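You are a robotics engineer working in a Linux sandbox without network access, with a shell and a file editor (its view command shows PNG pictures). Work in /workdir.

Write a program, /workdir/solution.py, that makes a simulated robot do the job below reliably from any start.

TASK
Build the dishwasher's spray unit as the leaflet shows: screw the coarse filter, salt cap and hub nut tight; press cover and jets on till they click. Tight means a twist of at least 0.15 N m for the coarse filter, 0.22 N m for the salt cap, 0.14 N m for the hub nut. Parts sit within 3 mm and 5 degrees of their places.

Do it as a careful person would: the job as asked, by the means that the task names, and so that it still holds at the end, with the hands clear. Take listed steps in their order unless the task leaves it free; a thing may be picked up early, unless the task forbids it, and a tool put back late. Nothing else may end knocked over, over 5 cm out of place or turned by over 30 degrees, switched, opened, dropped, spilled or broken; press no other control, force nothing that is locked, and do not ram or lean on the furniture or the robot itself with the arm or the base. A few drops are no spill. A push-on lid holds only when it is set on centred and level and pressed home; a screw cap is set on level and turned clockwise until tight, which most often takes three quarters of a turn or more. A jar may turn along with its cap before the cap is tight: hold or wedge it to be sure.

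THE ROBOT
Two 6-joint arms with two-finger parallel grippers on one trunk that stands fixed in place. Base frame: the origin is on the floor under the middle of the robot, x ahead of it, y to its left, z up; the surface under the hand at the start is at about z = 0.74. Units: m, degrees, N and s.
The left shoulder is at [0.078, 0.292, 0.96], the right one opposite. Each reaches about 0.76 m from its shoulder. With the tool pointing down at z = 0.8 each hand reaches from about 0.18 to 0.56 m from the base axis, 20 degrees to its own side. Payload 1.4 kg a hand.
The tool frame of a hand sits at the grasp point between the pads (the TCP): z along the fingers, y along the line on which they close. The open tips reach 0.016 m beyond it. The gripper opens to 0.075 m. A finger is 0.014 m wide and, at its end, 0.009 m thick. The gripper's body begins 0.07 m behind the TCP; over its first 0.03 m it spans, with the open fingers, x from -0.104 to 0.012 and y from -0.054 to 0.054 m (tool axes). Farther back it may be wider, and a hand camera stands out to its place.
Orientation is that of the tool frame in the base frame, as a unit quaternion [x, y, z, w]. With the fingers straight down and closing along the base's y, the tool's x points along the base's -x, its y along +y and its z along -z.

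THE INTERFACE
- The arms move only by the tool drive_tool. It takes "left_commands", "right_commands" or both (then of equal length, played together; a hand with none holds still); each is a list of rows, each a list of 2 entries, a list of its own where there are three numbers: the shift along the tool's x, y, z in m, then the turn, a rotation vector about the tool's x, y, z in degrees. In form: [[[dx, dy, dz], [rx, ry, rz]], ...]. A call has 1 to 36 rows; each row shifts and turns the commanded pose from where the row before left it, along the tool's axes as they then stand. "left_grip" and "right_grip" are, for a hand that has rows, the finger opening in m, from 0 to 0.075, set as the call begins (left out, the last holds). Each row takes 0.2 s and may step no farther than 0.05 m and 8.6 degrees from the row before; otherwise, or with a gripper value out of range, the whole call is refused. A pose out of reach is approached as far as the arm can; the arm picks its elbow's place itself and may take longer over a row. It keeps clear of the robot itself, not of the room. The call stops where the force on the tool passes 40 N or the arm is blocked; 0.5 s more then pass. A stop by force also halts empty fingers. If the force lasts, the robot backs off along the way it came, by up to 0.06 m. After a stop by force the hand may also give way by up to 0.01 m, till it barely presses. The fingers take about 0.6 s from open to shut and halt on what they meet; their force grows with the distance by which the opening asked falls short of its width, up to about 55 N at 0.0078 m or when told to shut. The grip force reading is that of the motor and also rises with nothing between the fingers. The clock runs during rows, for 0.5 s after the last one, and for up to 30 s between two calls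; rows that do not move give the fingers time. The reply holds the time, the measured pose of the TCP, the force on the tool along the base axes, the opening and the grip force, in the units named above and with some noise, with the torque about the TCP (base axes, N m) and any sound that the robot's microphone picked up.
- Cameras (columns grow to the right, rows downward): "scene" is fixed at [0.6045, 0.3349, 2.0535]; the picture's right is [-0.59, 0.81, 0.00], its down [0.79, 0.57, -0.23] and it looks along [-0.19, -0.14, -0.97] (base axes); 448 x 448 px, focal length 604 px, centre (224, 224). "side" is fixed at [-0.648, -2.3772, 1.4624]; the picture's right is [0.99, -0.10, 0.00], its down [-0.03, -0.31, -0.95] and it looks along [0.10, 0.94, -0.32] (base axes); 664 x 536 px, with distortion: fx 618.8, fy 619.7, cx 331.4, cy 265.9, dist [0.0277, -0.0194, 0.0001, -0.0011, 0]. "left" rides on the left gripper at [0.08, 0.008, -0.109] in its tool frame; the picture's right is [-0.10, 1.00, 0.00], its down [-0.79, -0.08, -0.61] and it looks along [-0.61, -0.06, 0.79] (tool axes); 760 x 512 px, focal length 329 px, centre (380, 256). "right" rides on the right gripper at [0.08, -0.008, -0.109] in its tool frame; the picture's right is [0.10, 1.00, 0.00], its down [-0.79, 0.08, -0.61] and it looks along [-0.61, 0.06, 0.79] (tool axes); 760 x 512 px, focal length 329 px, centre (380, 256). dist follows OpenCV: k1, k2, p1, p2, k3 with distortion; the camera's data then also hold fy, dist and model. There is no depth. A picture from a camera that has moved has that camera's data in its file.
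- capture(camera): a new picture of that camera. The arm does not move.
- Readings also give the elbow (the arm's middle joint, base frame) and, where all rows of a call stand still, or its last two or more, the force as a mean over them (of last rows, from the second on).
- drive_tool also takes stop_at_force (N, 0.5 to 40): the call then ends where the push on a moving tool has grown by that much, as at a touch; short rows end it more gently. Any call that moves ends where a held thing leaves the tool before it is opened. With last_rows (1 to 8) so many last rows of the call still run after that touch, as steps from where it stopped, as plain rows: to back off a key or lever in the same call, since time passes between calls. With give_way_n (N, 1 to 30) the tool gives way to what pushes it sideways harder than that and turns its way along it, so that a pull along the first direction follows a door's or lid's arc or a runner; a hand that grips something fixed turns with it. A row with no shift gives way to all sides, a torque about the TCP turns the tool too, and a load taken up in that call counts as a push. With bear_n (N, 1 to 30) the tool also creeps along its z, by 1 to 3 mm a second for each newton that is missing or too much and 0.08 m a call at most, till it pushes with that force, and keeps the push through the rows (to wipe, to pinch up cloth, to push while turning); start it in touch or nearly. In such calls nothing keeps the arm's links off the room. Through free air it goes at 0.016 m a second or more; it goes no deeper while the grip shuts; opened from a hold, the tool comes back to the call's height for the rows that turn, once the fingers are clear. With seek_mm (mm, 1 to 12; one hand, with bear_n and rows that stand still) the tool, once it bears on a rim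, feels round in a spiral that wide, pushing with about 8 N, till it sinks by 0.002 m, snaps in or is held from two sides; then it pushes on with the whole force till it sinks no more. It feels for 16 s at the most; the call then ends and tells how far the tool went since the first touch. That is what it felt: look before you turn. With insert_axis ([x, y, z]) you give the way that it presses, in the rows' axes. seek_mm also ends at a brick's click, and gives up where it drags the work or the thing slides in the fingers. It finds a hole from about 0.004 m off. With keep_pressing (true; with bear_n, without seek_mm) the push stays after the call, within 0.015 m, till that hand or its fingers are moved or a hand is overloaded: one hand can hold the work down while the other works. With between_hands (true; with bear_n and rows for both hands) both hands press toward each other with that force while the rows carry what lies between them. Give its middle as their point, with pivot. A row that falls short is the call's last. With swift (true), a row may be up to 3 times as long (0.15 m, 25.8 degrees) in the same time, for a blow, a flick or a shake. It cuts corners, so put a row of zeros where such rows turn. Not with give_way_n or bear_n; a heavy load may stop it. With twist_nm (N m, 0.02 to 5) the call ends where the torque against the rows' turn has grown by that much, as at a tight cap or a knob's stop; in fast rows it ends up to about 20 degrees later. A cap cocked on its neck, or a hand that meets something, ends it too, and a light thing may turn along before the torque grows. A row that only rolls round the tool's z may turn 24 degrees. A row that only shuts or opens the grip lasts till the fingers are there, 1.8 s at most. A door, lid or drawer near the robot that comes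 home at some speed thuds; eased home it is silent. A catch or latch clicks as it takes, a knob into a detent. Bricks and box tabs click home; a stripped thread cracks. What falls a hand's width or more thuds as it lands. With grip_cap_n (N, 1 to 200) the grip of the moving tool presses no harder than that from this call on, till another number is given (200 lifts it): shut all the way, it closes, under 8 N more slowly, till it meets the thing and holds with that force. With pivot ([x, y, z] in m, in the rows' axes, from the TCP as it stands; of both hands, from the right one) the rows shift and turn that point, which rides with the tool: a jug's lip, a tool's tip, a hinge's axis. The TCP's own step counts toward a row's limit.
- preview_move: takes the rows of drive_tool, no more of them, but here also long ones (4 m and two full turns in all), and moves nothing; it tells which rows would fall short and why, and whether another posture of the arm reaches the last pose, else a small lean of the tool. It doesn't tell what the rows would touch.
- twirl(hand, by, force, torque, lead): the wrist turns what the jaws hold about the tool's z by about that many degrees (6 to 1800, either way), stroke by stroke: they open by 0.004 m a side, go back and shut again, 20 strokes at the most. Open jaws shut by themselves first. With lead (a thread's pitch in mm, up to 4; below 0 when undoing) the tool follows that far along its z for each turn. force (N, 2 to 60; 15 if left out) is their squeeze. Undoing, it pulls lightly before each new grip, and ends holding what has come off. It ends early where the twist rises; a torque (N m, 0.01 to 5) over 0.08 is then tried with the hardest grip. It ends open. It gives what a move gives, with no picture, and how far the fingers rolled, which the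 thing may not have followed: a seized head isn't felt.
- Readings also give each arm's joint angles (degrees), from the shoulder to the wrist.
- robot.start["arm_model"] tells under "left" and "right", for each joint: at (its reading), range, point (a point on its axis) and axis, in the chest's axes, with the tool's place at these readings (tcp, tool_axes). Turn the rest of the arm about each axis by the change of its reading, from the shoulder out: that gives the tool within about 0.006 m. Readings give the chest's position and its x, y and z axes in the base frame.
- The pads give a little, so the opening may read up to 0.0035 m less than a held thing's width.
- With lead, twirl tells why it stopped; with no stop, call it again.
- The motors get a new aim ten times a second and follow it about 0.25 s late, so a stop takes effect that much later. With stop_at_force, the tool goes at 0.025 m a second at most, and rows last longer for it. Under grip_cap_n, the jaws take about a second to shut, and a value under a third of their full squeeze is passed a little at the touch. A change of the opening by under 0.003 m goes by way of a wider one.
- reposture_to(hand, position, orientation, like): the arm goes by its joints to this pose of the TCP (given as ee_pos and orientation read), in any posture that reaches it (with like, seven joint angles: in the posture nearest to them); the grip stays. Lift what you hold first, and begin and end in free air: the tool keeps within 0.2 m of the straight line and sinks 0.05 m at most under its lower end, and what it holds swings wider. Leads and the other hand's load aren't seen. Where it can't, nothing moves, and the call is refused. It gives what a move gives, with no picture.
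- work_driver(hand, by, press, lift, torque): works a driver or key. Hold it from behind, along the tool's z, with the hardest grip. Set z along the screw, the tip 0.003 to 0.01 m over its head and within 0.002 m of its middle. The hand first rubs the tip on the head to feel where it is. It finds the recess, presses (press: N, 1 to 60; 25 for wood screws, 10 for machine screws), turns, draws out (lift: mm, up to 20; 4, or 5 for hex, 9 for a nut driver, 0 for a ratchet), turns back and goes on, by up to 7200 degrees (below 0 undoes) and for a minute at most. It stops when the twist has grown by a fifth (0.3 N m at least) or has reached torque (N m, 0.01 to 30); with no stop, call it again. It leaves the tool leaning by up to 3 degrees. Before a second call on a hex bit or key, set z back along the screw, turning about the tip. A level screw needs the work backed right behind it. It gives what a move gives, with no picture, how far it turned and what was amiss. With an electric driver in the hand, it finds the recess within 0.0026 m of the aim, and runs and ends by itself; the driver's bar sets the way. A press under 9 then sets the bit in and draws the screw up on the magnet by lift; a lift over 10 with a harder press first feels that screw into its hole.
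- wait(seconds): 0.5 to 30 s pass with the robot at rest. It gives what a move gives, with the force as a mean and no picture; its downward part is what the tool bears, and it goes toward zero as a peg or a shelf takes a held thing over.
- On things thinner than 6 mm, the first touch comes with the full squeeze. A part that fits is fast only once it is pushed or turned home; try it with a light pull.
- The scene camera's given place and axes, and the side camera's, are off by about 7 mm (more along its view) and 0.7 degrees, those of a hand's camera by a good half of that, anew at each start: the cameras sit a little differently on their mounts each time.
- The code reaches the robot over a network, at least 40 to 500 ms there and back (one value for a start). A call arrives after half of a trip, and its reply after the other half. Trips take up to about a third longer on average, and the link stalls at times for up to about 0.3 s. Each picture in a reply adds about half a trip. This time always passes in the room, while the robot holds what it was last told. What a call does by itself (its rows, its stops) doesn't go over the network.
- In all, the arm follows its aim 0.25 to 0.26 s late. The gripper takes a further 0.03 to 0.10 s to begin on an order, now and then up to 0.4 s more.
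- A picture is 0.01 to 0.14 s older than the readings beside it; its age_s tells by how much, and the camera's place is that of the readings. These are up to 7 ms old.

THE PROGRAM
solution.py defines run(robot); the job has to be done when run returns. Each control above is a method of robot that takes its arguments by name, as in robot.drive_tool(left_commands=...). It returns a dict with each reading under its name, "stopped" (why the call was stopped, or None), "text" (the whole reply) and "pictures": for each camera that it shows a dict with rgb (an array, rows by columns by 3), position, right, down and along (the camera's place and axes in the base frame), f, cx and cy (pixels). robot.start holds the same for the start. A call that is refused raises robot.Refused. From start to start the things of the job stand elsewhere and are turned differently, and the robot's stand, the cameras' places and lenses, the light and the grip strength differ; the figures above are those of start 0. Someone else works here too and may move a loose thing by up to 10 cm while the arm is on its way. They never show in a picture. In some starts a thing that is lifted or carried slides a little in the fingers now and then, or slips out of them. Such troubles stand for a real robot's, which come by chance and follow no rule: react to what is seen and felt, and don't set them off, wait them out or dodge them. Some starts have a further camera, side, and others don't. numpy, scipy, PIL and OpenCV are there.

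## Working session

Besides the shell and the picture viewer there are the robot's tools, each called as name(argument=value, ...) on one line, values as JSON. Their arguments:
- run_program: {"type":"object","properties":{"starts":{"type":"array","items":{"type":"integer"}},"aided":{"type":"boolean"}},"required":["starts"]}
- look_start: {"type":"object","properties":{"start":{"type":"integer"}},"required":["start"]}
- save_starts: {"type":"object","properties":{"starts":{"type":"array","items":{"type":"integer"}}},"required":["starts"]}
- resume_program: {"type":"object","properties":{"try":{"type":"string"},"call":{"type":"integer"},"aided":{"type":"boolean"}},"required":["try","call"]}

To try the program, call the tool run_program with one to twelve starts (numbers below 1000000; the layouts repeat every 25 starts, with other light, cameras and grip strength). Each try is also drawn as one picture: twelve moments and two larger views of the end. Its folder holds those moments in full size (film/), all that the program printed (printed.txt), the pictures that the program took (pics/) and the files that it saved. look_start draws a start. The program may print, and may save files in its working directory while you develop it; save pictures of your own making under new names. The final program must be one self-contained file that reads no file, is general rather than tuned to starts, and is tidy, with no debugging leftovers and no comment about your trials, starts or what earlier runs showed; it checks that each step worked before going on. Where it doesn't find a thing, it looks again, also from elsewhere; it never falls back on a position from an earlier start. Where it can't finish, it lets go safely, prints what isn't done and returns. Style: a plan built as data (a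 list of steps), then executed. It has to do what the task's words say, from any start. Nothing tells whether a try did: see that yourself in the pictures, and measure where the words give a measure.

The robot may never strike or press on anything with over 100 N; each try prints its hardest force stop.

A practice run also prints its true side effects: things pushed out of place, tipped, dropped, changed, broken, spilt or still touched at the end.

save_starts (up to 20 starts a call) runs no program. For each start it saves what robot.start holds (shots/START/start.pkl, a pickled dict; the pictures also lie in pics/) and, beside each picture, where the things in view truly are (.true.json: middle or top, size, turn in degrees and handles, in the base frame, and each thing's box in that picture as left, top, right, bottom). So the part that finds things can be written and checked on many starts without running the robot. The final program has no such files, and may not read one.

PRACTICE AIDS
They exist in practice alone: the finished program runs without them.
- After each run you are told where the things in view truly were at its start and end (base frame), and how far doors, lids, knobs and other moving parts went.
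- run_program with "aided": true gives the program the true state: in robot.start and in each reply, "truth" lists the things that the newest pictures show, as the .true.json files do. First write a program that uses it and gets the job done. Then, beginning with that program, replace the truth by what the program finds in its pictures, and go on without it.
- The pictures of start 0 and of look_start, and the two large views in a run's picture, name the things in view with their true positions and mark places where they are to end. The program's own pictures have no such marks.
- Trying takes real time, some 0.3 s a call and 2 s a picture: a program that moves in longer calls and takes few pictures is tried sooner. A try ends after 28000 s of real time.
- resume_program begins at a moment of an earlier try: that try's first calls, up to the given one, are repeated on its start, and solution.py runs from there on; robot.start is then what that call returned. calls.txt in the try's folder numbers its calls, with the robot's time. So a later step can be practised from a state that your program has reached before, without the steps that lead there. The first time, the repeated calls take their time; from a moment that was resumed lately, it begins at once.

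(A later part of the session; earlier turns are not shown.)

```bash
cd /workdir; cat src/vision.py src/world.py
```

```text
# ---------------------------------------------------------------- pictures

OPPONENT = np.float32([(1 / 3, 1 / 3, 1 / 3), (1, -1, 0), (0.5, 0.5, -1)])


def spread(shift, degrees):
    """A covariance for a pose: shift in mm and turn in degrees, each as one number or one for each axis."""
    return np.diag(np.r_[np.ones(3) * shift / 1000, np.radians(np.ones(3) * degrees)] ** 2 + 1e-12)


def reframed(covariance, rotation):
    both = np.kron(np.eye(2), rotation)
    return both @ covariance @ both.T


def sample(image, pixels):
    flat = pixels.astype(np.float32).reshape(len(pixels), -1, 2)
    return cv2.remap(image, flat, None, cv2.INTER_LINEAR, borderMode=cv2.BORDER_REPLICATE).reshape(pixels.shape[:-1] + image.shape[2:])


def contrast(step, cue):
    """How well colour steps (inside minus outside) agree with the cues; with no cue, any step counts."""
    return np.where(cue.any(-1), np.sum(step * cue, -1), np.linalg.norm(step * (1, 1.3, 1.3), axis=-1))


def hidden(eye, points, things, margin=0.001):
    """Which points lie behind the things, given as pairs of shape and pose."""
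    behind = np.zeros(len(points), bool)
    for shape, at in things:
        behind |= shape.hides(apply(inverse(at), eye), apply(inverse(at), points), margin)
    return behind


@dataclass
class Fit:
    pose: np.ndarray
    information: np.ndarray = None
    share: float = 0.0
    count: int = 0

    def good(self, share=0.6, count=12):
        return self.share >= share and self.count >= count


class Picture:
    """A hand camera's picture, white-balanced on the grey fingers, with that camera's pose and the pixels that they leave free."""

    def __init__(self, shot, camera, mount, width):
        self.f, self.centre, self.camera = shot["f"], np.array([shot["cx"], shot["cy"]]) - 0.5, mount
        hand = np.zeros(shot["rgb"].shape[:2], np.uint8)
        for side in (1, -1):
            beyond = np.array([(0.006, 0.026, -0.060), (0.006, 0.026, -0.085), (-0.06, 0.002, -0.085), (-0.06, 0.002, -0.04)])
            corners = np.vstack([finger_corners(width, side), (beyond + (0, width / 2, 0)) * (1, side, 1)])
            cv2.fillPoly(hand, [np.int32(self.project(corners) + 0.5)], 1)
        grey = np.median(shot["rgb"][:380][hand[:380] > 0], 0) + 1
        self.rgb = shot["rgb"].astype(np.float32) * np.float32(grey.mean() / grey)
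        self.colour = self.rgb @ OPPONENT.T
        rail = self.project([(0.006, -0.07, -0.058), (0.006, 0.07, -0.058), (0.006, 0.07, -0.1), (0.006, -0.07, -0.1)])
        cv2.fillPoly(hand, [np.int32(rail)], 1)
        self.free = cv2.dilate(hand, np.ones((7, 7), np.uint8)) == 0
        self.free[:2] = self.free[430:] = self.free[:, :2] = self.free[:, -2:] = False
        self.camera = camera

    def project(self, points):
        local = apply(inverse(self.camera), points)
        return local[..., :2] / np.maximum(local[..., 2:], 0.005) * self.f + self.centre

    def shows(self, pixels):
        whole = np.clip(pixels + 0.5, 0, np.array(self.free.shape[::-1]) - 1).astype(int)
        return self.free[whole[..., 1], whole[..., 0]]

    def screens(self, shape, at, others):
        """Those of the other things that may stand between the camera and this one."""
        def cone(shape, at):
            ray = apply(at, shape.bounds.mean(0)) - self.camera[:3, 3]
            sine = np.linalg.norm(np.ptp(shape.bounds, axis=0)) / 2 / np.linalg.norm(ray)
            return unit(ray), np.arcsin(sine) if sine < 1 else np.pi
        ray, half = cone(shape, at)
        return [other for other in others if np.arccos(min(1, cone(*other)[0] @ ray)) < half + cone(*other)[1] + 0.05]

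    def edges(self, shape, at, others=(), masked=True):
        """The shape's edge points that should show: their indices, places, pixels and outward normals in the picture."""
        eye = apply(inverse(at), self.camera[:3, 3])
        local, out, seen = shape.outline(eye)
        seen &= ~shape.hides(eye, local + 0.0008 * out + 0.002 * unit(eye - local))
        points = apply(at, local)
        pixels = self.project(points)
        if masked:
            seen &= self.shows(pixels)
        seen[seen] = ~hidden(self.camera[:3, 3], points[seen], others)
        index = np.flatnonzero(seen)
        along = unit(self.project(apply(at, local[index] + 1e-4 * shape.edges[index, 3:6])) - pixels[index])
        normals = along[:, ::-1] * (-1, 1)
        outward = self.project(apply(at, local[index] + 1e-4 * out[index])) - pixels[index]
        return index, points[index], pixels[index], normals * np.sign(np.sum(normals * outward, 1, keepdims=True))

    def probe(self, pixels, normals, offsets):
        """The colours across each edge point at these offsets, averaged a little along the edge."""
        along = normals[:, ::-1] * (-1, 1)
        line = pixels[:, None] + offsets[:, None] * normals[:, None]
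        return sum(sample(self.colour, line + step * along[:, None]) for step in (-1.2, 0, 1.2)) / 3

    def sweep(self, shape, at, reach, others=(), masked=True):
        """Slides the shape's outline over the picture, up to reach pixels: the best score and its shift."""
        index, _, pixels, normals = self.edges(shape, at, others, masked)
        if len(index) < 8:
            return 0.0, np.zeros(2)
        keep = slice(None, None, 1 + len(index) // 110)
        pixels, normals, cues = pixels[keep], normals[keep], shape.edges[index[keep], 14:]
        steps = np.linspace(-reach, reach, 2 * min(15, int(reach / 1.5 + 0.99)) + 1)
        shifts = np.stack(np.meshgrid(steps, steps), -1).reshape(-1, 2)
        gap = max(1.8, reach / 15)
        moved = pixels[:, None] + shifts
        step = sample(self.colour, moved - gap * normals[:, None]) - sample(self.colour, moved + gap * normals[:, None])
        strength = np.maximum(contrast(step, cues[:, None]), 0)
        score = np.mean(strength / (strength + 25) * (self.shows(moved) if masked else 1), 0)
        best = np.argmax(score * (1 - 0.1 * np.sum(shifts ** 2, 1) / max(reach, 1) ** 2))
        return score[best], shifts[best]

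    def fit(self, shape, start, covariance, others=(), reach=0.0, masked=True, guess=None):
        """The pose near start (known to within covariance) at which the shape's edges lie on the picture's."""
        at, stiffness, bias = start if guess is None else guess, np.linalg.inv(covariance), 0.0
        prior = np.block([[stiffness, np.zeros((6, 1))], [np.zeros((1, 6)), 1 / 0.25 ** 2]])
        others = self.screens(shape, at, others)
        shift = self.sweep(shape, at, reach, others, masked)[1] if reach else np.zeros(2)
        for span in (7, 5, 4, 3, 2.5, 2, 2) if reach else (4, 3, 2.5, 2, 2):
            index, points, pixels, normals = self.edges(shape, at, others, masked)
            if len(index) < 6:
                return Fit(start)
            offsets = np.arange(-span - 1.5, span + 1.6, 0.5)
            colours = self.probe(pixels + shift, normals, offsets)
            strength = contrast(colours[:, :-4] - colours[:, 4:], shape.edges[index, None, 14:])
            before, middle, after = strength[:, :-2], strength[:, 1:-1], strength[:, 2:]
            peaks = np.where((middle >= before) & (middle > after), np.maximum(middle, 0), 0)
            best = np.arange(len(index)), np.argmax(np.sqrt(peaks) * np.exp(-(offsets[3:-3] / span) ** 2), 1)
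            fine = 0.25 * (before[best] - after[best]) / (before[best] - 2 * middle[best] + after[best] - 1e-6)
            gaps = offsets[3:-3][best[1]] + np.clip(fine, -0.25, 0.25) + normals @ shift - bias
            clear = np.clip((peaks[best] - 4) / 16, 0, 1)

            local = apply(inverse(self.camera), points)
            slope = np.c_[normals, -np.sum(normals * local[:, :2], 1) / local[:, 2]] * self.f / local[:, 2:] @ self.camera[:3, :3].T
            jacobian = np.c_[slope, np.cross(points - at[:3, 3], slope), np.ones(len(index))]
            misses, error = gaps - normals @ shift, np.r_[difference(at, start), bias]
            for _ in range(3):
                weights = clear / (1 + (misses / (0.35 * span)) ** 2) ** 2 / 0.7 ** 2
                normal = jacobian.T @ (weights[:, None] * jacobian)
                step = np.linalg.solve(normal + prior, jacobian.T @ (weights * gaps) - prior @ error)
                misses = gaps - jacobian @ step
            at, bias, shift = nudged(at, step[:6]), bias + step[6], np.zeros(2)
        hits = (np.abs(misses) < 1.0) & (clear > 0.15)
        information = normal[:6, :6] - np.outer(normal[:6, 6], normal[:6, 6]) / (normal[6, 6] + prior[6, 6])
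        return Fit(at, information, hits.mean(), int(hits.sum()))

    def plan(self, height, low, high, cell, others=(), steep=0.45):
        """This picture's colours as seen from straight above on a level plane, where they are valid, and their places."""
        xs, ys = (np.arange(a, b, cell) for a, b in zip(low, high))
        points = np.stack([*np.meshgrid(xs, ys, indexing="ij"), np.full((len(xs), len(ys)), height)], -1)
        pixels = self.project(points)
        valid = self.shows(pixels) & (unit(self.camera[:3, 3] - points)[..., 2] > steep)
        valid[valid] = ~hidden(self.camera[:3, 3], points[valid], others)
        return sample(cv2.blur(self.colour, (2, 2)), pixels + 0.5), valid, points


def ring_mean(image, valid, inner, outer, cell):
    """The mean of a plan view over a ring around each cell, and the share of that ring that is valid."""
    size = int(outer / cell + 1)
    radius = np.hypot(*np.mgrid[-size:size + 1, -size:size + 1]) * cell
    kernel = np.float32(np.clip((outer - radius) / cell + 0.5, 0, 1) * (np.clip((radius - inner) / cell + 0.5, 0, 1) if inner else 1))
    total, share = (cv2.filter2D(np.float32(a), -1, kernel / kernel.sum(), borderType=cv2.BORDER_CONSTANT) for a in (image * valid, valid))
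    return total / np.maximum(share, 0.05), share


def peaks_of(score, least, apart, most):
    """The cells of the highest peaks of a score, apart cells from each other."""
    score, found = score.copy(), []
    while len(found) < most and score.max() > least:
        i, j = np.unravel_index(np.argmax(score), score.shape)
        found.append((i, j))
        score[max(0, i - apart):i + apart + 1, max(0, j - apart):j + apart + 1] = least
    return found


def find_tub(picture):
    """Looks for the salt neck, a light ring with dark inside and around it, and turns the tub's outline about it."""
    cell, fits = 0.002, []
    colour, valid, points = picture.plan(NECK_TOP, (-0.3, -0.7), (0.4, 0.7), cell)
    light = np.log(colour[..., 0] + 10)
    (inside, _), (ring, seen), (around, _) = (ring_mean(light, valid, *band, cell) for band in ((0, 0.012), (0.016, 0.020), (0.025, 0.031)))
    for i, j in peaks_of((ring - np.maximum(inside, around)) * (seen > 0.6), 0.12, 10, 3):
        starts = [pose(points[i, j] - turn(Z, angle) @ (*NECK, NECK_TOP), turn(Z, angle)) for angle in range(-80, 81, 4)]
        scores = np.array([[picture.sweep(TUB, at, 9)[0] * len(picture.edges(TUB, at)[0]) ** 0.5] for at in starts])
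        for k, _ in peaks_of(scores, 0, 1, 3):
            fit = picture.fit(TUB, starts[k], spread(10, 3), reach=10)
            fits.append(picture.fit(TUB, starts[k], spread(10, 3), reach=4, guess=fit.pose))
            if fits[-1].good(0.86, 150):
                return fits[-1]
    return Fit(pose())


def find_fingers(picture, width, depths):
    """Where the tool lies in a picture whose camera stands at its supposed mount."""
    shape, view = fingers_shape(width), picture.camera[:3, 2]
    starts = sorted((pose(depth * view) for depth in depths), key=lambda at: -picture.sweep(shape, at, 30, masked=False)[0])
    fits = [picture.fit(shape, pose(), spread(4, 0.3), reach=30, masked=False, guess=start) for start in starts[:3]]
    fits = [picture.fit(shape, pose(), spread(4, 0.3), reach=4, masked=False, guess=fit.pose) for fit in fits]
    return max(fits, key=lambda fit: fit.count)


def likeness(picture, colour, points, paint):
    """From 0 to 1, how well a plan view matches a paint; white must also outshine the bench around it. Also which cells have the bench behind them."""
    light, eye = colour[..., 0], picture.camera[:3, 3]
    backed = eye[0] + (points[..., 0] - eye[0]) * eye[2] / (eye[2] - points[..., 2]) > BENCH_EDGE
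    match = np.clip(1.6 - np.linalg.norm(colour[..., 1:] / (3 * light[..., None] + 10) - paint[:2], axis=-1) / paint[2], 0, 1)
    if paint is WHITE_PAINT and backed.any():
        ground = np.where(backed, light, np.median(light[backed]))
        match *= np.clip(5 * light / (cv2.medianBlur(np.uint8(np.minimum(ground, 255)), 35) + 1.0) - 5.1, 0, 1)
    return match, backed


@lru_cache(maxsize=None)
def stencil(kind, angle, cell):
    """A filter that weighs a part's top view against a band around it."""
    size = int(kind.radius / cell) + 6
    grid = np.stack([*np.mgrid[-size:size + 1, -size:size + 1] * cell, np.zeros((2 * size + 1,) * 2)], -1)
    inside = np.uint8(kind.shape.hides(100 * Z, grid.reshape(-1, 3) @ turn(Z, angle)).reshape(grid.shape[:2]))
    away = cv2.distanceTransform(1 - inside, cv2.DIST_L2, 3)
    band = (away > 1.5) & (away < 5)
    return np.float32(inside / inside.sum() - band / band.sum())


def candidates(picture, kind, level, area, others):
    """The poses within an area, standing at that level, at which the picture has a patch of a part's colour and form."""
    cell = 0.002 if kind.radius < 0.05 else 0.004
    colour, valid, points = picture.plan(level + kind.face, *area, cell, others)
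    match = np.float32((likeness(picture, colour, points, kind.paint)[0] - 0.5) * valid)
    angles = np.arange(0, kind.period or 1, 5 if kind.radius > 0.12 else 10)
    scores = np.array([cv2.filter2D(match, -1, stencil(kind, angle, cell), borderType=cv2.BORDER_CONSTANT) for angle in angles])
    for i, j in peaks_of(scores.max(0) * (points[..., 0] > BENCH_EDGE), 0.33, int(kind.radius / cell), 30 if kind.paint is WHITE_PAINT else 5):
        starts = [pose(points[i, j] - kind.face * Z, turn(Z, angle)) for angle in angles[scores[:, i, j] > 0.9 * scores[:, i, j].max()]]
        near = picture.screens(kind.shape, starts[0], others)
        yield max(starts, key=lambda at: picture.sweep(kind.shape, at, 4, near)[0]) if kind.period else starts[0]


def painted(picture, kind, at, others):
    """Whether a part's visible top has its colour; a white one must be lighter than the bench on all sides."""
    reach = np.ones(2) * max(kind.radius, 0.036)
    colour, valid, points = picture.plan(at[2, 3] + kind.face, at[:2, 3] - reach, at[:2, 3] + reach, 0.002, others, 0.2)
    match, backed = (values[valid] for values in likeness(picture, colour, points, kind.paint))
    colour, points = colour[valid], apply(inverse(at), points[valid]) * (1, 1, 0)
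    top = kind.shape.hides(100 * Z, points, -0.001)
    if not top.any() or match[top].mean() < 0.5:
        return False
    if kind.paint is WHITE_PAINT:
        band, sector = backed & (np.abs(np.hypot(*points.T[:2]) - kind.radius - 0.005) < 0.003), angle_about(Z, X, points) // 45
        return all(np.median(colour[band & (sector == k), 0]) < 0.93 * np.median(colour[top, 0]) for k in np.unique(sector[band]))
    return True


# ---------------------------------------------------------------- what stands where

@dataclass(eq=False)
class Part:
    kind: Kind
    pose: np.ndarray = None   # in the tub's frame; None while it is not known
    loose: bool = True        # False once it is in a hand or mounted
    shunned: tuple = ()       # poses of the tool in which it has been tried


class Scene:
    """The parts' places as the pictures so far have shown them."""

    def __init__(self, trunk):
        self.fixed = [(TUB, pose()), (FIXTURES, pose()), LEAFLET, (TRUNK, trunk)]
        self.parts = [Part(kind) for kind in KINDS.values() for _ in range(2 if "jet" in kind.name else 1)]
        self.rest, self.blade = self.named("washer rest")[0], self.named("spray arm")[0]

    def named(self, name):
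        return [part for part in self.parts if part.kind.name == name]

    def things(self, *but):
        return self.fixed + [(part.kind.shape, part.pose) for part in self.parts if part.pose is not None and part not in but]

    def level(self, kind, at):
        """The height at which a part would stand there: on the bench, or for a ring on the rest's bar."""
        if kind.face > 0.007 or kind.period:
            return 0.0
        return REST_TOP * (self.rest.pose is None or np.all(np.abs(apply(inverse(self.rest.pose), at[:3, 3])[:2]) < (0.062, 0.014)))

    def recognise(self, picture, part, at, flattest=0.5):
        """The part's pose if the picture shows it at about that one, and whether the place was in plain view."""
        kind, others = part.kind, picture.screens(part.kind.shape, at, self.things(part))
        whole = len(picture.edges(kind.shape, at, masked=False)[0])
        shown = len(picture.edges(kind.shape, at, others)[0]) / max(whole, 1)
        steep = unit(picture.camera[:3, 3] - at[:3, 3])[2]
        if shown < 0.55 or steep < flattest:
            return None, False
        doubt = spread((8, 8, 1.5 * (kind.radius > 0.05)), (0, 0, 8 * bool(kind.period)))
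        fit = picture.fit(kind.shape, at, doubt, others, reach=9)
        if kind.period:
            fit = picture.fit(kind.shape, at, doubt, others, reach=3, guess=fit.pose)
        if fit.good(0.64, 0.45 * whole) and (painted(picture, kind, fit.pose, others) or part.pose is not None and fit.share > 0.82):
            return fit.pose, True
        return None, shown > 0.8 and steep > 0.6

    def free(self, part, at):
        """Whether the part could stand there without being in or on a fixture or a larger thing."""
        cores = [apply(at, part.kind.spheres[:, :3] * (1, 1, flat)) for flat in (1, 0.1)]
        smaller = [other for other in self.parts[self.parts.index(part):] if other.kind is not part.kind]
        return all(np.mean(shape.distance(apply(inverse(there), core)) < 0) < 0.25 for shape, there in self.things(part, *smaller) for core in cores)

    def update(self, picture):
        """Follows the loose parts that a picture shows and searches it for missing ones. Returns those it saw."""
        seen = []
        for part in (part for part in self.parts if part.loose):
            found = None
            if part.pose is not None:
                part.pose[2, 3] = self.level(part.kind, part.pose)
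                found, plain = self.recognise(picture, part, part.pose)
                part.pose = found if plain else part.pose
            if part.pose is not None and not self.free(part, part.pose):
                part.pose = found = None
            if part.pose is None:
                part.pose = found = self.search(picture, part)
            if found is not None:
                found[2, 3] = self.level(part.kind, found)
                seen.append(part)
        return seen

    def search(self, picture, part):
        for level in {self.level(part.kind, self.rest.pose), 0.0} if self.rest.pose is not None else {self.level(part.kind, pose())}:
            for at in candidates(picture, part.kind, level, AREA, self.fixed[:1]):
                if self.level(part.kind, at) == level and self.free(part, at):
                    found = self.recognise(picture, part, at)[0]
                    if found is not None and self.free(part, found):
                        return found
        return None
```

```bash
cd /workdir; cat src/arm.py
```

```text
# ---------------------------------------------------------------- arms

JOINTS = [0, 1, 3, 4, 5, 6]
DOWN = np.diag([-1.0, 1.0, -1.0])
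OPEN = 0.075
PLAY = np.array([0.13, 0.25, 0.17, 0.22, 0.22, 0.2])   # degrees by which each joint trails its command
STIFFNESS = 620    # N for each metre by which the command lies below what the tool touches
LEAST_ELBOW = 25   # degrees; a straighter arm follows badly
STILL = [[0, 0, 0], [0, 0, 0]]


def exact(axes):
    """The rotation nearest to three rounded axes."""
    return Rotation.from_matrix(np.transpose(axes)).as_matrix()


def camera_of(shot):
    return pose(shot["position"], exact([shot["right"], shot["down"], shot["along"]]))


def eased(length, pace):
    """The shares of a way at each row, for a soft start and end."""
    return (1 - np.cos(np.linspace(0, np.pi, int(1.5 * length / pace) + 2)[1:, None])) / 2


class Chain:
    """An arm's kinematics as its motors know them: a swivel, three parallel joints and a wrist. Angles in degrees."""

    def __init__(self, model, chest):
        self.home, self.limits, points, axes = (np.array(model[key], float)[JOINTS] for key in ("at", "range", "point", "axis"))
        self.limits[2, 0] = LEAST_ELBOW
        self.points, self.axes = apply(chest, points), unit(axes) @ chest[:3, :3].T
        self.tool = chest @ pose(model["tcp"], exact(model["tool_axes"]))
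        self.wrist = self.points[5] + self.axes[5] * dot(self.points[4] - self.points[5], self.axes[5])

    def forward(self, joints):
        T = self.tool
        for i in reversed(range(6)):
            rotation = turn(self.axes[i], joints[..., i] - self.home[i])
            T = pose(self.points[i] - rotation @ self.points[i], rotation) @ T
        return T

    def solve(self, T):
        """The joints for poses; where one is too far, the elbow's angle lies below its limit."""
        (swivel, hinge, _, _, side, shaft), points = self.axes, self.points
        rotation = T[..., :3, :3] @ self.tool[:3, :3].T
        wrist = T[..., :3, 3] + turned(rotation, self.wrist - self.tool[:3, 3]) - points[0]
        swing = angle_about(swivel, self.wrist - points[0], wrist)
        rotation, wrist = turn(swivel, -swing) @ rotation, points[0] + turned(turn(swivel, -swing), wrist)
        new_shaft = turned(rotation, shaft)
        new_side = unit(np.cross(hinge, new_shaft)) * np.sign(dot(side, np.cross(hinge, shaft)))
        pitch = angle_about(hinge, side, new_side)
        yaw = angle_about(new_side, turned(turn(hinge, pitch), shaft), new_shaft)
        roll = angle_about(new_shaft, new_side, turned(rotation, side))
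        span = wrist + turned(turn(hinge, pitch), points[3] - self.wrist) - points[1]
        upper, fore, span = (v - dot(v, hinge)[..., None] * hinge for v in (points[2] - points[1], points[3] - points[2], span))
        cosine = (dot(span, span) - dot(upper, upper) - dot(fore, fore)) / (2 * np.sqrt(dot(upper, upper) * dot(fore, fore)))
        elbow = np.degrees(np.arccos(np.clip(cosine, -1, 1))) - angle_about(hinge, upper, fore)
        kept = np.maximum(elbow, LEAST_ELBOW - self.home[2])
        shoulder = angle_about(hinge, upper + turned(turn(hinge, kept), fore), span)
        return wrap(self.home + np.stack([swing, shoulder, elbow, pitch - shoulder - kept, yaw, roll], -1))

    def slack(self, joints):
        """How many degrees the joints stay within their limits."""
        return np.minimum(joints - self.limits[:, 0], self.limits[:, 1] - joints).min(-1)


class Arm:
    """One arm. Its errors (joint offsets, sag, base, camera mount) turn readings into true poses and back."""

    DOUBT = np.r_[[0.4] * 3, [2.2] * 3, [0.0015] * 3, np.radians([0.15, 0.3, 0.2]), [0.004] * 3, np.radians([0.3] * 3)]
    EASY = np.array([0.0, 30, 90, 60, 90, 0])

    def __init__(self, robot, hand):
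        self.robot, self.hand, self.side = robot, hand, 1 if hand == "left" else -1
        start = robot.start
        self.chain = Chain(start["arm_model"][hand], pose(start["chest position"], exact(start["chest axes"])))
        self.leaning, self.mount_offsets = np.zeros(6), []
        self.part, self.grip, self.hold, self.parked, self.sounds = None, None, None, False, []
        self.calibrate(np.zeros(len(self.DOUBT)), pose())
        self.read(start)
        self.given_mount = inverse(self.reading) @ camera_of(start["pictures"][hand])

    def read(self, reply):
        self.reply, self.width, self.force = reply, reply[self.hand + "_width"], reply[self.hand + "_wrist_force"]
        self.sounds += re.findall(r"snap|click|pop|crack|thud", str(reply.get("heard")))
        self.reading = pose(reply[self.hand + "_ee_pos"], Rotation.from_quat(reply[self.hand + "_orientation"]).as_matrix())
        self.joints = self.chain.solve(self.reading)

    def rest(self):
        """Waits till the arm has stopped swinging."""
        for _ in range(8):
            before = self.reading
            self.read(self.robot.wait(seconds=0.5))
            if np.abs(difference(self.reading, before)[:3]).max() < 0.00025:
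                break

    def capture(self):
        """Takes a picture at rest. The camera's place in it is the newest and finest reading of the arm."""
        self.rest()
        shot = self.robot.capture(camera=self.hand)["pictures"][self.hand]
        self.mount_offsets.append(difference(inverse(self.reading) @ camera_of(shot), self.given_mount))
        self.joints = self.chain.solve(camera_of(shot) @ inverse(nudged(self.given_mount, np.median(self.mount_offsets, 0))))
        return shot

    def bend(self, joints, errors):
        """By how much the joints truly differ from their readings: their offsets, and the sag under the arm's weight."""
        slopes = np.concatenate([np.cumsum(joints[..., 1:4], -1) - (0, 14, 0), 90 - joints[..., 4:5]], -1)
        return errors[:6] + np.sin(np.radians(slopes)) @ np.diag([0, 0.55, 0.25, 0.9, 0.4, 0])[1:5]

    def base(self, errors):
        """Where the arm is truly mounted, given that its readings are nearly right in an easy posture."""
        lean = rot(errors[9:12] + (0, -0.0168, 0))
        read, bent = self.chain.forward(np.array([self.EASY, self.EASY + self.bend(self.EASY, errors)]))[:, :3, 3]
        return pose(read - lean @ bent + errors[6:9] + (-0.0006, 0, 0.0016), lean)

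    def bent(self, joints, errors):
        return self.chain.forward(joints + self.bend(joints, errors))

    def true(self, joints):
        """Where the tool is at these readings, in the tub's frame."""
        return self.stand @ self.bent(joints, self.errors)

    def mount(self, errors=None):
        return nudged(self.given_mount, (self.errors if errors is None else errors)[12:])

    def calibrate(self, errors, tub):
        self.errors, self.stand = errors, inverse(tub) @ self.base(errors)

    def aim(self, T):
        """The joint readings at which the tool truly is at T."""
        joints = self.chain.solve(inverse(self.stand) @ T)
        return joints - self.bend(joints - self.errors[:6], self.errors)

    def reaches(self, T, spare=1.0):
        return self.chain.slack(self.aim(T)) > spare

    @property
    def tool(self):
        return self.true(self.joints)

    @property
    def twist(self):
        """The torque against a clockwise turn, with the joints' friction in it."""
        return self.reply[self.hand + "_moment"][2]

    @property
    def gripping(self):
        return abs(self.width - self.grip.width + 0.0015) < 0.004

    @property
    def held(self):
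        """Where the part in the hand is."""
        return self.tool @ inverse(self.hold)

    def call(self, rows, grip=None, **options):
        self.read(self.robot.drive_tool(**{self.hand + "_commands": rows}, **({} if grip is None else {self.hand + "_grip": float(grip)}), **options))
        return self.reply

    def follow(self, path, grip=None, play=PLAY, **options):
        """Leads the joints through a path, a row for each step, with the command ahead by the play of each joint."""
        last, commands = self.joints, [self.joints + play * self.leaning]
        for joints in path:
            moving = np.abs(joints - last) > 0.025
            self.leaning, last = np.where(moving, np.sign(joints - last), self.leaning), np.where(moving, joints, last)
            commands.append(last + play * self.leaning)
        poses = self.chain.forward(np.array(commands))
        rows = []
        for A, B in zip(poses, poses[1:]):
            step = difference(B, A)
            count = int(max(np.linalg.norm(step[:3]) / 0.049, np.linalg.norm(step[3:]) / np.radians(8.4))) + 1
            for k in range(count):
                back = (rot(step[3:] * k / count) @ A[:3, :3]).T
                rows.append([(back @ step[:3] / count).tolist(), np.degrees(back @ step[3:] / count).tolist()])
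        for k in range(0, len(rows), 36):
            if self.call(rows[k:k + 36], grip, **options)["stopped"]:
                break
        return self.reply["stopped"]

    def line(self, start, end, pace):
        """The joints along a straight way, drawn in where it is out of reach."""
        step = difference(end, start)
        return self.within_limits(self.aim(nudged(start, eased(max(np.linalg.norm(step[:3]), 0.3 * np.linalg.norm(step[3:])), pace) * step)))

    def sweep(self, start, end, pace):
        """The joints on their own straight way between two poses."""
        start, end = self.within_limits(self.aim(start)), self.within_limits(self.aim(end))
        step = difference(self.true(end), self.true(start))
        return start + eased(max(np.linalg.norm(step[:3]), np.abs(end - start).max() / 190), pace) * (end - start)

    def within_limits(self, joints):
        return np.clip(joints, self.chain.limits[:, 0], self.chain.limits[:, 1] - 0.5)

    def go(self, goal, pace=0.01, grip=None, **options):
        return self.follow(self.line(self.tool, goal, pace), grip, **options)

    def push(self, depth, force):
        """Goes down by about that much, or till it pushes with that force. Returns whether it met it."""
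        stopped = self.go(shifted(self.tool, -(depth + force / (0.8 * STIFFNESS)) * Z), 0.004, stop_at_force=force)
        self.relax()
        return bool(stopped)

    def relax(self):
        """Takes the weight off whatever the tool bears on."""
        for _ in range(4):
            if self.force[2] > 3:
                self.go(shifted(self.tool, 0.8 * self.force[2] / STIFFNESS * Z))

    def miss(self, goal):
        step = difference(goal, self.tool)
        return max(np.linalg.norm(step[:2]), 0.5 * abs(step[2]), 0.04 * np.linalg.norm(step[3:]))

    def settle(self, goal, tolerance=0.0004, tries=9):
        """Takes out what friction has left of a move, in ever smaller steps. Gives up where something is in the way."""
        strained = 0
        for _ in range(tries):
            miss = self.miss(goal)
            if miss < tolerance:
                break
            gain = 1 if miss > 0.002 else np.array([0.7, 0.7, 0.45, 0.3, 0.3, 0.3])
            stopped = self.follow(self.line(self.tool, nudged(self.tool, gain * difference(goal, self.tool)), 0.005), play=PLAY / 2)
            strained = strained + miss if self.miss(goal) > max(0.003, 0.8 * miss) else 0
            if stopped or strained > 0.008:
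                break
        return self.miss(goal)

    def approach(self, goal, pace, force, tolerance, grip=None):
        """Goes to a pose among things. Returns whether it got there. Friction stops it too, but then the next try gets farther."""
        stalls = 0
        for more in 0, 3, 3, 4, 5, 5:
            before = self.miss(goal)
            stopped = self.go(goal, pace, grip, stop_at_force=force + more)
            if more or stopped: note("approach", bool(stopped), mm(self.tool, goal), self.force)
            if self.miss(goal) < (0.003 if stopped else 0.005):
                return self.settle(goal, tolerance, 9 if tolerance < 0.001 else 5) < 0.003
            stalls += self.miss(goal) > before - 0.001
            if stalls > 1:
                break
        return False


class Calibration:
    """Finds the errors of both arms and the tub's place from all sightings of the tub and of the fingers."""

    def __init__(self, arms):
        self.arms, self.place, self.sightings = arms, np.array([0.4, 0, 0]), {arm: ([], []) for arm in arms}
        for arm in arms:
            arm.calibrate(arm.errors, self.tub)

    @staticmethod
    def on_bench(place):
        return pose((*place[:2], BENCH), turn(Z, place[2]))

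    @property
    def tub(self):
        return self.on_bench(self.place)

    def seen(self, arm, is_tub):
        return len(self.sightings[arm][is_tub])

    def add(self, arm, camera, fit, is_tub):
        """A fit made with the camera supposed there: of the tub in the room, or of the fingers in the tool's frame."""
        noise = np.linalg.inv(spread(0.6, 0.12) if is_tub else spread(0.3, 0.25))
        values, vectors = np.linalg.eigh(noise - noise @ np.linalg.solve(fit.information + noise, noise))
        if is_tub and not any(self.seen(other, True) for other in self.arms):
            self.place = np.r_[(self.tub @ fit.pose)[:2, 3], heading(self.tub @ fit.pose)]
        self.sightings[arm][is_tub].append((arm.joints, inverse(camera) @ fit.pose, (vectors * np.sqrt(np.maximum(values, 0))).T))

    def misses(self, guess):
        misses = [(guess[:3] - self.place) * 1e-3]
        for arm, errors in zip(self.arms, np.split(guess[3:] * np.tile(Arm.DOUBT, 2), 2)):
            for is_tub, sightings in enumerate(self.sightings[arm]):
                if sightings:
                    joints, seen, weights = map(np.array, zip(*sightings))
                    seen = arm.mount(errors) @ seen
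                    if is_tub:
                        seen = inverse(self.on_bench(guess)) @ arm.base(errors) @ arm.bent(joints, errors) @ seen
                    miss = turned(weights, difference(seen, pose()))
                    size = dot(miss, miss)[:, None] + 1e-9
                    misses.append((miss * np.sqrt(30 * np.log1p(size / 30) / size)).ravel())
        return np.concatenate(misses + [guess[3:]])

    def solve(self):
        guess = np.concatenate([self.place] + [arm.errors / Arm.DOUBT for arm in self.arms])
        guess = least_squares(self.misses, guess, x_scale="jac", max_nfev=12, ftol=1e-4).x
        self.place = guess[:3]
        for arm, errors in zip(self.arms, np.split(guess[3:], 2)):
            arm.calibrate(errors * Arm.DOUBT, self.tub)
```

```bash
cd /workdir; cat src/planner.py src/job.py
```

```text
# ---------------------------------------------------------------- choosing poses and ways

HOVER = 0.07        # from where a part is looked at before it is gripped
YAWS = pose(rotation=turn(Z, np.arange(0.0, 360, 6)))
TILTS = (0, 7, -7, 11, 14, -14, 18, 21, -21, 25, 29, 34, 39, 43)
SKIM = 0.009        # the height at which a cup is drawn over the bench and the tub's feet
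NEVER = 1e3         # the cost of what cannot be done


class Failure(Exception):
    """A step, or an attempt at it, cannot go on."""


class Missing(Failure):
    """A search of the whole bench has not shown a part."""


def attitude(yaw, tilt):
    """The tool pointing down, leaning toward its camera by tilt."""
    return turn(Z, np.asarray(yaw, float)) @ turn(-Y, np.asarray(tilt, float)) @ DOWN


def hold_for(grip, yaw, tilt, roll=0.0):
    """The tool's pose in a part's frame: its fingertips at the grip's height, and their pads across the part's middle."""
    rotation = attitude(0, tilt)
    lowest = min((rotation @ (x, 0, TIP))[2] for x in (-0.007, 0.007))
    pad = rotation @ (0, 0, TIP - 0.005)
    return pose((*grip.xy, grip.height), turn(Z, float(yaw)) @ turn(X, float(roll))) @ pose((-pad[0], 0, -lowest), rotation)


def gaps(tools, spheres, things, ground=0.0):
    """For each pose of the tool, how far each of its spheres stays from the bench and the things, up to 0.04 m."""
    centres, radii = np.ascontiguousarray(apply(tools, spheres[:, :3]).reshape(-1, 3).T), np.tile(spheres[:, 3], len(tools))
    nearest = np.minimum(centres[2] - ground, radii + 0.04)
    for shape, at in things:
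        local = at[:3, :3].T @ centres - (at[:3, 3] @ at[:3, :3])[:, None]
        near = np.maximum(shape.bounds[0, :, None] - local, local - shape.bounds[1, :, None]).max(0) < nearest
        if near.any():
            nearest[near] = np.minimum(nearest[near], shape.distance(local[:, near].T))
    return (nearest - radii).reshape(len(tools), len(spheres))


def strain(arm, tools):
    """The cost of tool poses for the joints: it grows toward their limits and toward a straight elbow."""
    joints = arm.aim(tools)
    slack, elbow = arm.chain.slack(joints), joints[..., 2]
    straight = np.maximum(50 - elbow, 0) / 15 + 1.5 * np.maximum(31 - elbow, 0)
    return np.where(slack > 1, 4 / np.maximum(slack, 1) + straight + np.abs(joints[..., 5]) / 400, NEVER)


def cost_of(arm, ways, width, things, firm=99):
    """The cost of short ways of the hand, given as (choices, poses along the way, 4, 4). So many first poses must be in reach."""
    spheres = hand_spheres(width)
    costs, room = np.zeros(len(ways)), np.full((len(ways), len(spheres)), 0.04)
    for k, tools in enumerate(np.swapaxes(ways, 0, 1)):
        left = costs < NEVER
        if left.any():
            costs[left] = np.maximum(costs[left], np.minimum(strain(arm, tools[left]), NEVER if k < firm else 25))
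            left = costs < NEVER
            room[left] = np.minimum(room[left], gaps(tools[left], spheres, things))
            costs[room.min(1) < -0.002] = NEVER
    tightest = room[:, spheres[:, 2] < -0.015].min(1)
    costs += 15 * (room.min(1) < -0.0005) + 12 * np.clip(1 - tightest / 0.007, 0, 2) ** 2
    return costs + np.sum(np.clip(1 - room / 0.012, 0, 2) ** 3, 1)


def screened(camera, kind, at, things):
    """The share of a part's outline that the things hide from a camera."""
    local, _, seen = kind.shape.outline(apply(inverse(at), camera[:3, 3]))
    return hidden(camera[:3, 3], apply(at, local[seen][::3]), things).mean()


def pick_costs(arm, kind, places, grip, hold, things):
    """The cost of gripping a part at each of these places, coming along the fingers with the part in view."""
    tools = places @ hold
    ways = [tools, shifted(tools, 0.02 * Z)] + [tools @ pose(-back * Z) for back in (0.015, 0.04, HOVER)]
    costs = cost_of(arm, np.stack(ways, 1), grip.opening, things, 3)
    for k in np.flatnonzero(costs < min(costs.min() + 3, NEVER)):
        costs[k] += 3 * screened(ways[-1][k] @ arm.mount(), kind, places[k], things[:1])
    return costs


def place_costs(arm, places, grip, hold, rise, things, swing=0):
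    """The cost of bringing a held part down on each of these places from that height, turning it and letting it go."""
    ways = [shifted(places @ hold, up * Z) for up in np.linspace(0, rise, 3)]
    ways += [places @ pose(rotation=turn(Z, -angle)) @ hold for angle in np.linspace(0, swing, int(np.ceil(abs(swing) / 33)) + 1)[1:]]
    return cost_of(arm, np.stack(ways, 1), grip.opening, things)


def route(arm, goal, spheres, things, pace):
    """Joints that lead up, across and down to a pose, clear of the things and above any that may have been moved.

    Where something overhangs an end of the way, the hand leaves or comes in aslant.
    """
    start, ways = arm.tool, []
    allowed = min(0.012, gaps(np.array([start, goal]), spheres, things).min()) - 0.003
    ground = 0.05 if np.linalg.norm(difference(goal, start) * (1, 1, 0, 0.1, 0.1, 0.1)) > 0.03 else -1
    shoulder = apply(arm.stand, arm.chain.points[0]) * (1, 1, 0)
    for rises in (1, 1), (1, 0.02), (0.02, 1):
        for height in np.arange(min(start[2, 3], goal[2, 3]), 0.36, 0.025):
            above, beyond = (shifted(T, np.clip(height - T[2, 3], 0, rise) * Z) for T, rise in zip((start, goal), rises))
            legs, middle = (arm.line(start, above, pace), arm.line(beyond, goal, pace)), shoulder - 0.33 * unit(shoulder) + height * Z
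            for via in ([], [pose(beyond[:3, 3], above[:3, :3])], [pose(above[:3, 3], beyond[:3, :3])],
                        [pose(middle, above[:3, :3]), pose(middle, beyond[:3, :3])]):
                stops = [above, *via, beyond]
                across = np.vstack([arm.sweep(a, b, pace) for a, b in zip(stops, stops[1:])])
                path = np.vstack([legs[0], across, legs[1]])
                needed = gaps(arm.true(path), spheres, things).min() - allowed
                wished = gaps(arm.true(across), spheres, things, ground).min() - 0.02 if ground > 0 else 0
                if min(needed, wished) >= 0:
                    return path
                ways.append((3 * min(needed, 0) + min(wished, 0) - 0.02 * height - 0.001 * len(via), needed, path))
        _, needed, path = max(ways, key=lambda way: way[0])
        if needed > -0.004:
            break
    if needed < -0.012:
        raise Failure("no free way for the " + arm.hand + " hand")
    return path


def sidestep(arm, hand, load, things):
    """The level shift after which a part that was just gripped can rise freely, as from under the tub's edge."""
    shifts = np.array([0 * X] + [far * turn(Z, angle) @ X for far in (0.008, 0.016, 0.03, 0.045) for angle in range(0, 360, 30)])
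    costs = []
    for shift in shifts:
        along = gaps(shifted(arm.tool, np.linspace(0, 1, 4)[:, None] * shift + 0.003 * Z), np.vstack([hand, load]), things, -1).min(1)
        rising = shifted(arm.tool, shift + np.arange(0.012, 0.1, 0.012)[:, None] * Z)
        room = gaps(rising, np.vstack([hand, load]), things, -1).min()
        costs.append(np.linalg.norm(shift) + 6 * max(0, 0.006 - room) + 6 * max(0, min(along[0], 0.004) - along.min())
                     + 0.1 * (not arm.reaches(rising[0])))
    return shifts[np.argmin(costs)]


def viewpoints(arm, cells, things):
    """Poses from which a hand can look over the bench, and which cells each of them shows well."""
    x, y, yaw, tilt = (g.ravel() for g in np.meshgrid(np.arange(-0.15, 0.25, 0.06), np.arange(-0.35, 0.36, 0.07), np.arange(0, 360, 30), (0, 15, 30)))
    tools = pose(np.c_[x, y, np.full(len(x), 0.17)], attitude(yaw, tilt))
    tools = tools[arm.chain.slack(arm.aim(tools)) > 5]
    tools = tools[gaps(tools, hand_spheres(OPEN), things).min(1) > 0.025]
    return tools, np.array([in_view(tool @ arm.mount(), cells, things) for tool in tools])


def in_view(camera, cells, things):
    """Which cells a hand's camera sees steeply, from near by and clear of its fingers."""
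    local = apply(inverse(camera), cells)
    across, down = (local[:, :2] / np.maximum(local[:, 2:], 0.01)).T
    far = np.linalg.norm(local, axis=1)
    shown = (np.abs(across) < 1.0) & (-0.7 < down) & (down < -0.12) & (far < 0.45) & (camera[2, 3] > 0.68 * far)
    shown[shown] = ~hidden(camera[:3, 3], cells[shown], things, 0.004)
    return shown


# ---------------------------------------------------------------- looking

class Workplace:
    """The two arms, what they know of themselves and of the bench, and their moves through free air."""

    def __init__(self, robot):
        self.robot, self.arms = robot, [Arm(robot, hand) for hand in ("left", "right")]
        self.calibration = Calibration(self.arms)
        self.scene = Scene(inverse(self.calibration.tub))
        self.cells = np.stack(np.meshgrid(*(np.arange(a + 0.05, b - 0.02, 0.015) for a, b in zip(*AREA)), 0.008), -1).reshape(-1, 3)
        self.views, self.busy = {}, self.arms[0]

    def other(self, arm):
        return self.arms[arm.side > 0]

    def obstacles(self, arm):
        return self.scene.things() + [(HAND, self.other(arm).tool)]

    def load(self, arm):
        """The spheres of what the hand holds, in the tool's frame."""
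        if arm.part is None:
            return np.zeros((0, 4))
        return np.c_[apply(inverse(arm.hold), arm.part.kind.spheres[:, :3]), arm.part.kind.spheres[:, 3]]

    def travel(self, arm, goal, width=OPEN):
        """Brings a hand to a pose in free air. The other one makes room, unless it holds something."""
        if self.other(arm).part is None:
            self.park(self.other(arm))
        arm.parked, self.busy = False, arm
        self.fly(arm, goal, width)

    def park(self, arm, outward=20):
        if not arm.parked:
            goals = inverse(self.calibration.tub) @ pose([(0.24, arm.side * y, 1.03) for y in (0.365, 0.33, 0.295, 0.26)], attitude(arm.side * outward, 0))
            self.fly(arm, goals[np.argmax(np.minimum(gaps(goals, hand_spheres(OPEN), self.scene.fixed).min(1), 0.015))], OPEN)
            arm.parked = True

    def fly(self, arm, goal, width):
        spheres = np.vstack([hand_spheres(arm.width if arm.part else width), self.load(arm)])
        path = route(arm, goal, spheres, self.obstacles(arm), 0.03 if arm.part else 0.04)
        if arm.follow(path, None if arm.part else width):
            raise Failure(f"the {arm.hand} hand was stopped on its way: {arm.reply['stopped']}")
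        arm.settle(goal, 0.003, 2)

    def picture(self, arm, shot, joints=None):
        return Picture(shot, arm.true(arm.joints if joints is None else joints) @ arm.mount(), arm.mount(), arm.width)

    def look(self, arm):
        """Takes a picture and learns from the fingers and the tub in it how the arm truly stands."""
        shot, calibration = arm.capture(), self.calibration
        if arm.width > OPEN - 0.003:
            picture = Picture(shot, arm.mount(), arm.mount(), arm.width)
            if calibration.seen(arm, False):
                fit = picture.fit(fingers_shape(arm.width), pose(), spread(2, 0.3), reach=4, masked=False)
            else:
                fit = find_fingers(picture, arm.width, np.arange(-0.012, 0.013, 0.002))
            if fit.good(0.7):
                calibration.add(arm, picture.camera, fit, False)
                if calibration.seen(arm, False) == 1:
                    calibration.solve()
        picture, known = self.picture(arm, shot), calibration.seen(arm, True)
        others = self.scene.things()[3:] + ([(arm.part.kind.shape, arm.tool @ inverse(arm.hold))] if arm.part else [])
        doubt = spread(12, 3) if known < 3 else spread(4, 0.8)
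        fit = picture.fit(TUB, pose(), doubt, others, reach=(45, 25, 20, 10)[min(known, 3)])
        fit = picture.fit(TUB, pose(), doubt, others, reach=4, guess=fit.pose)
        if not known and not fit.good(0.86, 150):
            fit = find_tub(picture)
        note("look", arm.hand, "tub %.2f %d" % (fit.share, fit.count), mm(fit.pose))
        if fit.good(0.84, 70):
            calibration.add(arm, picture.camera, fit, True)
            calibration.solve()
            self.scene.fixed[3] = TRUNK, inverse(calibration.tub)
        return shot

    def facing(self, arm, target, distance, yaws, part=None):
        """A free pose in reach from which the hand's camera looks down on a point, and on a part there, if there is one."""
        rotations = attitude(*(g.ravel() for g in np.meshgrid(yaws, (0, 10, 20, 30, 40))))
        tools = pose(target - distance * rotations[:, :, 2], rotations)
        costs = strain(arm, tools) - 10 * unit((tools @ arm.mount())[:, :3, 3] - target)[:, 2]
        costs += NEVER * (gaps(tools, hand_spheres(OPEN), self.scene.things()).min(1) < 0.025)
        for k in np.flatnonzero(costs < NEVER / 2) if part else ():
            costs[k] += 30 * screened(tools[k] @ arm.mount(), part.kind, part.pose, self.scene.things(part))
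        return tools[np.argmin(costs)] if costs.min() < NEVER / 2 else None

    def calibrate(self):
        """Finds the tub, and has each hand look at it from several sides."""
        for arm in self.arms:
            if arm.tool[2, 3] < 0.25:
                arm.go(shifted(arm.tool, (0.26 - arm.tool[2, 3]) * Z), 0.03)
            self.look(arm)
        for y in 0, -0.2, 0.2, -0.1, 0.1:
            if not any(self.calibration.seen(arm, True) for arm in self.arms):
                arm = self.arms[y <= 0]
                view = self.facing(arm, np.array([0, y, 0.06]), 0.22, range(0, 360, 15))
                if view is not None:
                    self.travel(arm, view)
                    self.look(arm)
        shots, target = [], np.array([0, -0.02, 0.08])
        for arm in self.arms:
            for k, (yaw, distance) in enumerate(((-60, 0.15), (60, 0.15), (0, 0.11), (-30, 0.18), (30, 0.18), (0, 0.2))):
                goal = self.facing(arm, target, distance, [yaw + angle_about(Z, X, target - apply(arm.stand, arm.chain.points[0]))])
                if goal is not None and (k < 3 or self.calibration.seen(arm, True) < 3):
                    self.travel(arm, goal)
                    shots.append((arm, self.look(arm), arm.joints))
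            if self.calibration.seen(arm, True) < 2:
                raise Failure(f"the {arm.hand} hand's camera does not find the tub")
        return [self.picture(*shot) for shot in shots]

    def look_afresh(self):
        """Forgets where the loose parts are and finds them again."""
        parts = [part for part in self.scene.parts if part.loose]
        for part in parts:
            part.pose = None
        self.survey(parts)

    def survey(self, wanted, pictures=()):
        """Looks over the bench, each time where most is still unseen, till the wanted parts are all found."""
        solid = self.scene.fixed[:1] + self.scene.fixed[3:]
        for arm in self.arms:
            if arm not in self.views:
                self.views[arm] = viewpoints(arm, self.cells, self.scene.fixed)
        unseen, used = np.ones(len(self.cells)), {arm: np.zeros(len(self.views[arm][0]), bool) for arm in self.arms}
        for picture in pictures:
            self.scene.update(picture)
            unseen[in_view(picture.camera, self.cells, solid)] *= 0.2
        for _ in range(24):
            if all(part.pose is not None for part in wanted):
                return
            gains = {arm: (self.views[arm][1] @ unseen) * ~used[arm] * (0.6 if arm.parked else 1) for arm in self.arms}
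            arm = max(self.arms, key=lambda arm: gains[arm].max())
            best = np.argmax(gains[arm])
            used[arm][best] = True
            unseen[self.views[arm][1][best]] *= 0.1
            self.travel(arm, self.views[arm][0][best])
            self.scene.update(self.picture(arm, self.look(arm)))
            note("survey", arm.hand, [part.kind.name for part in wanted if part.pose is None])
```

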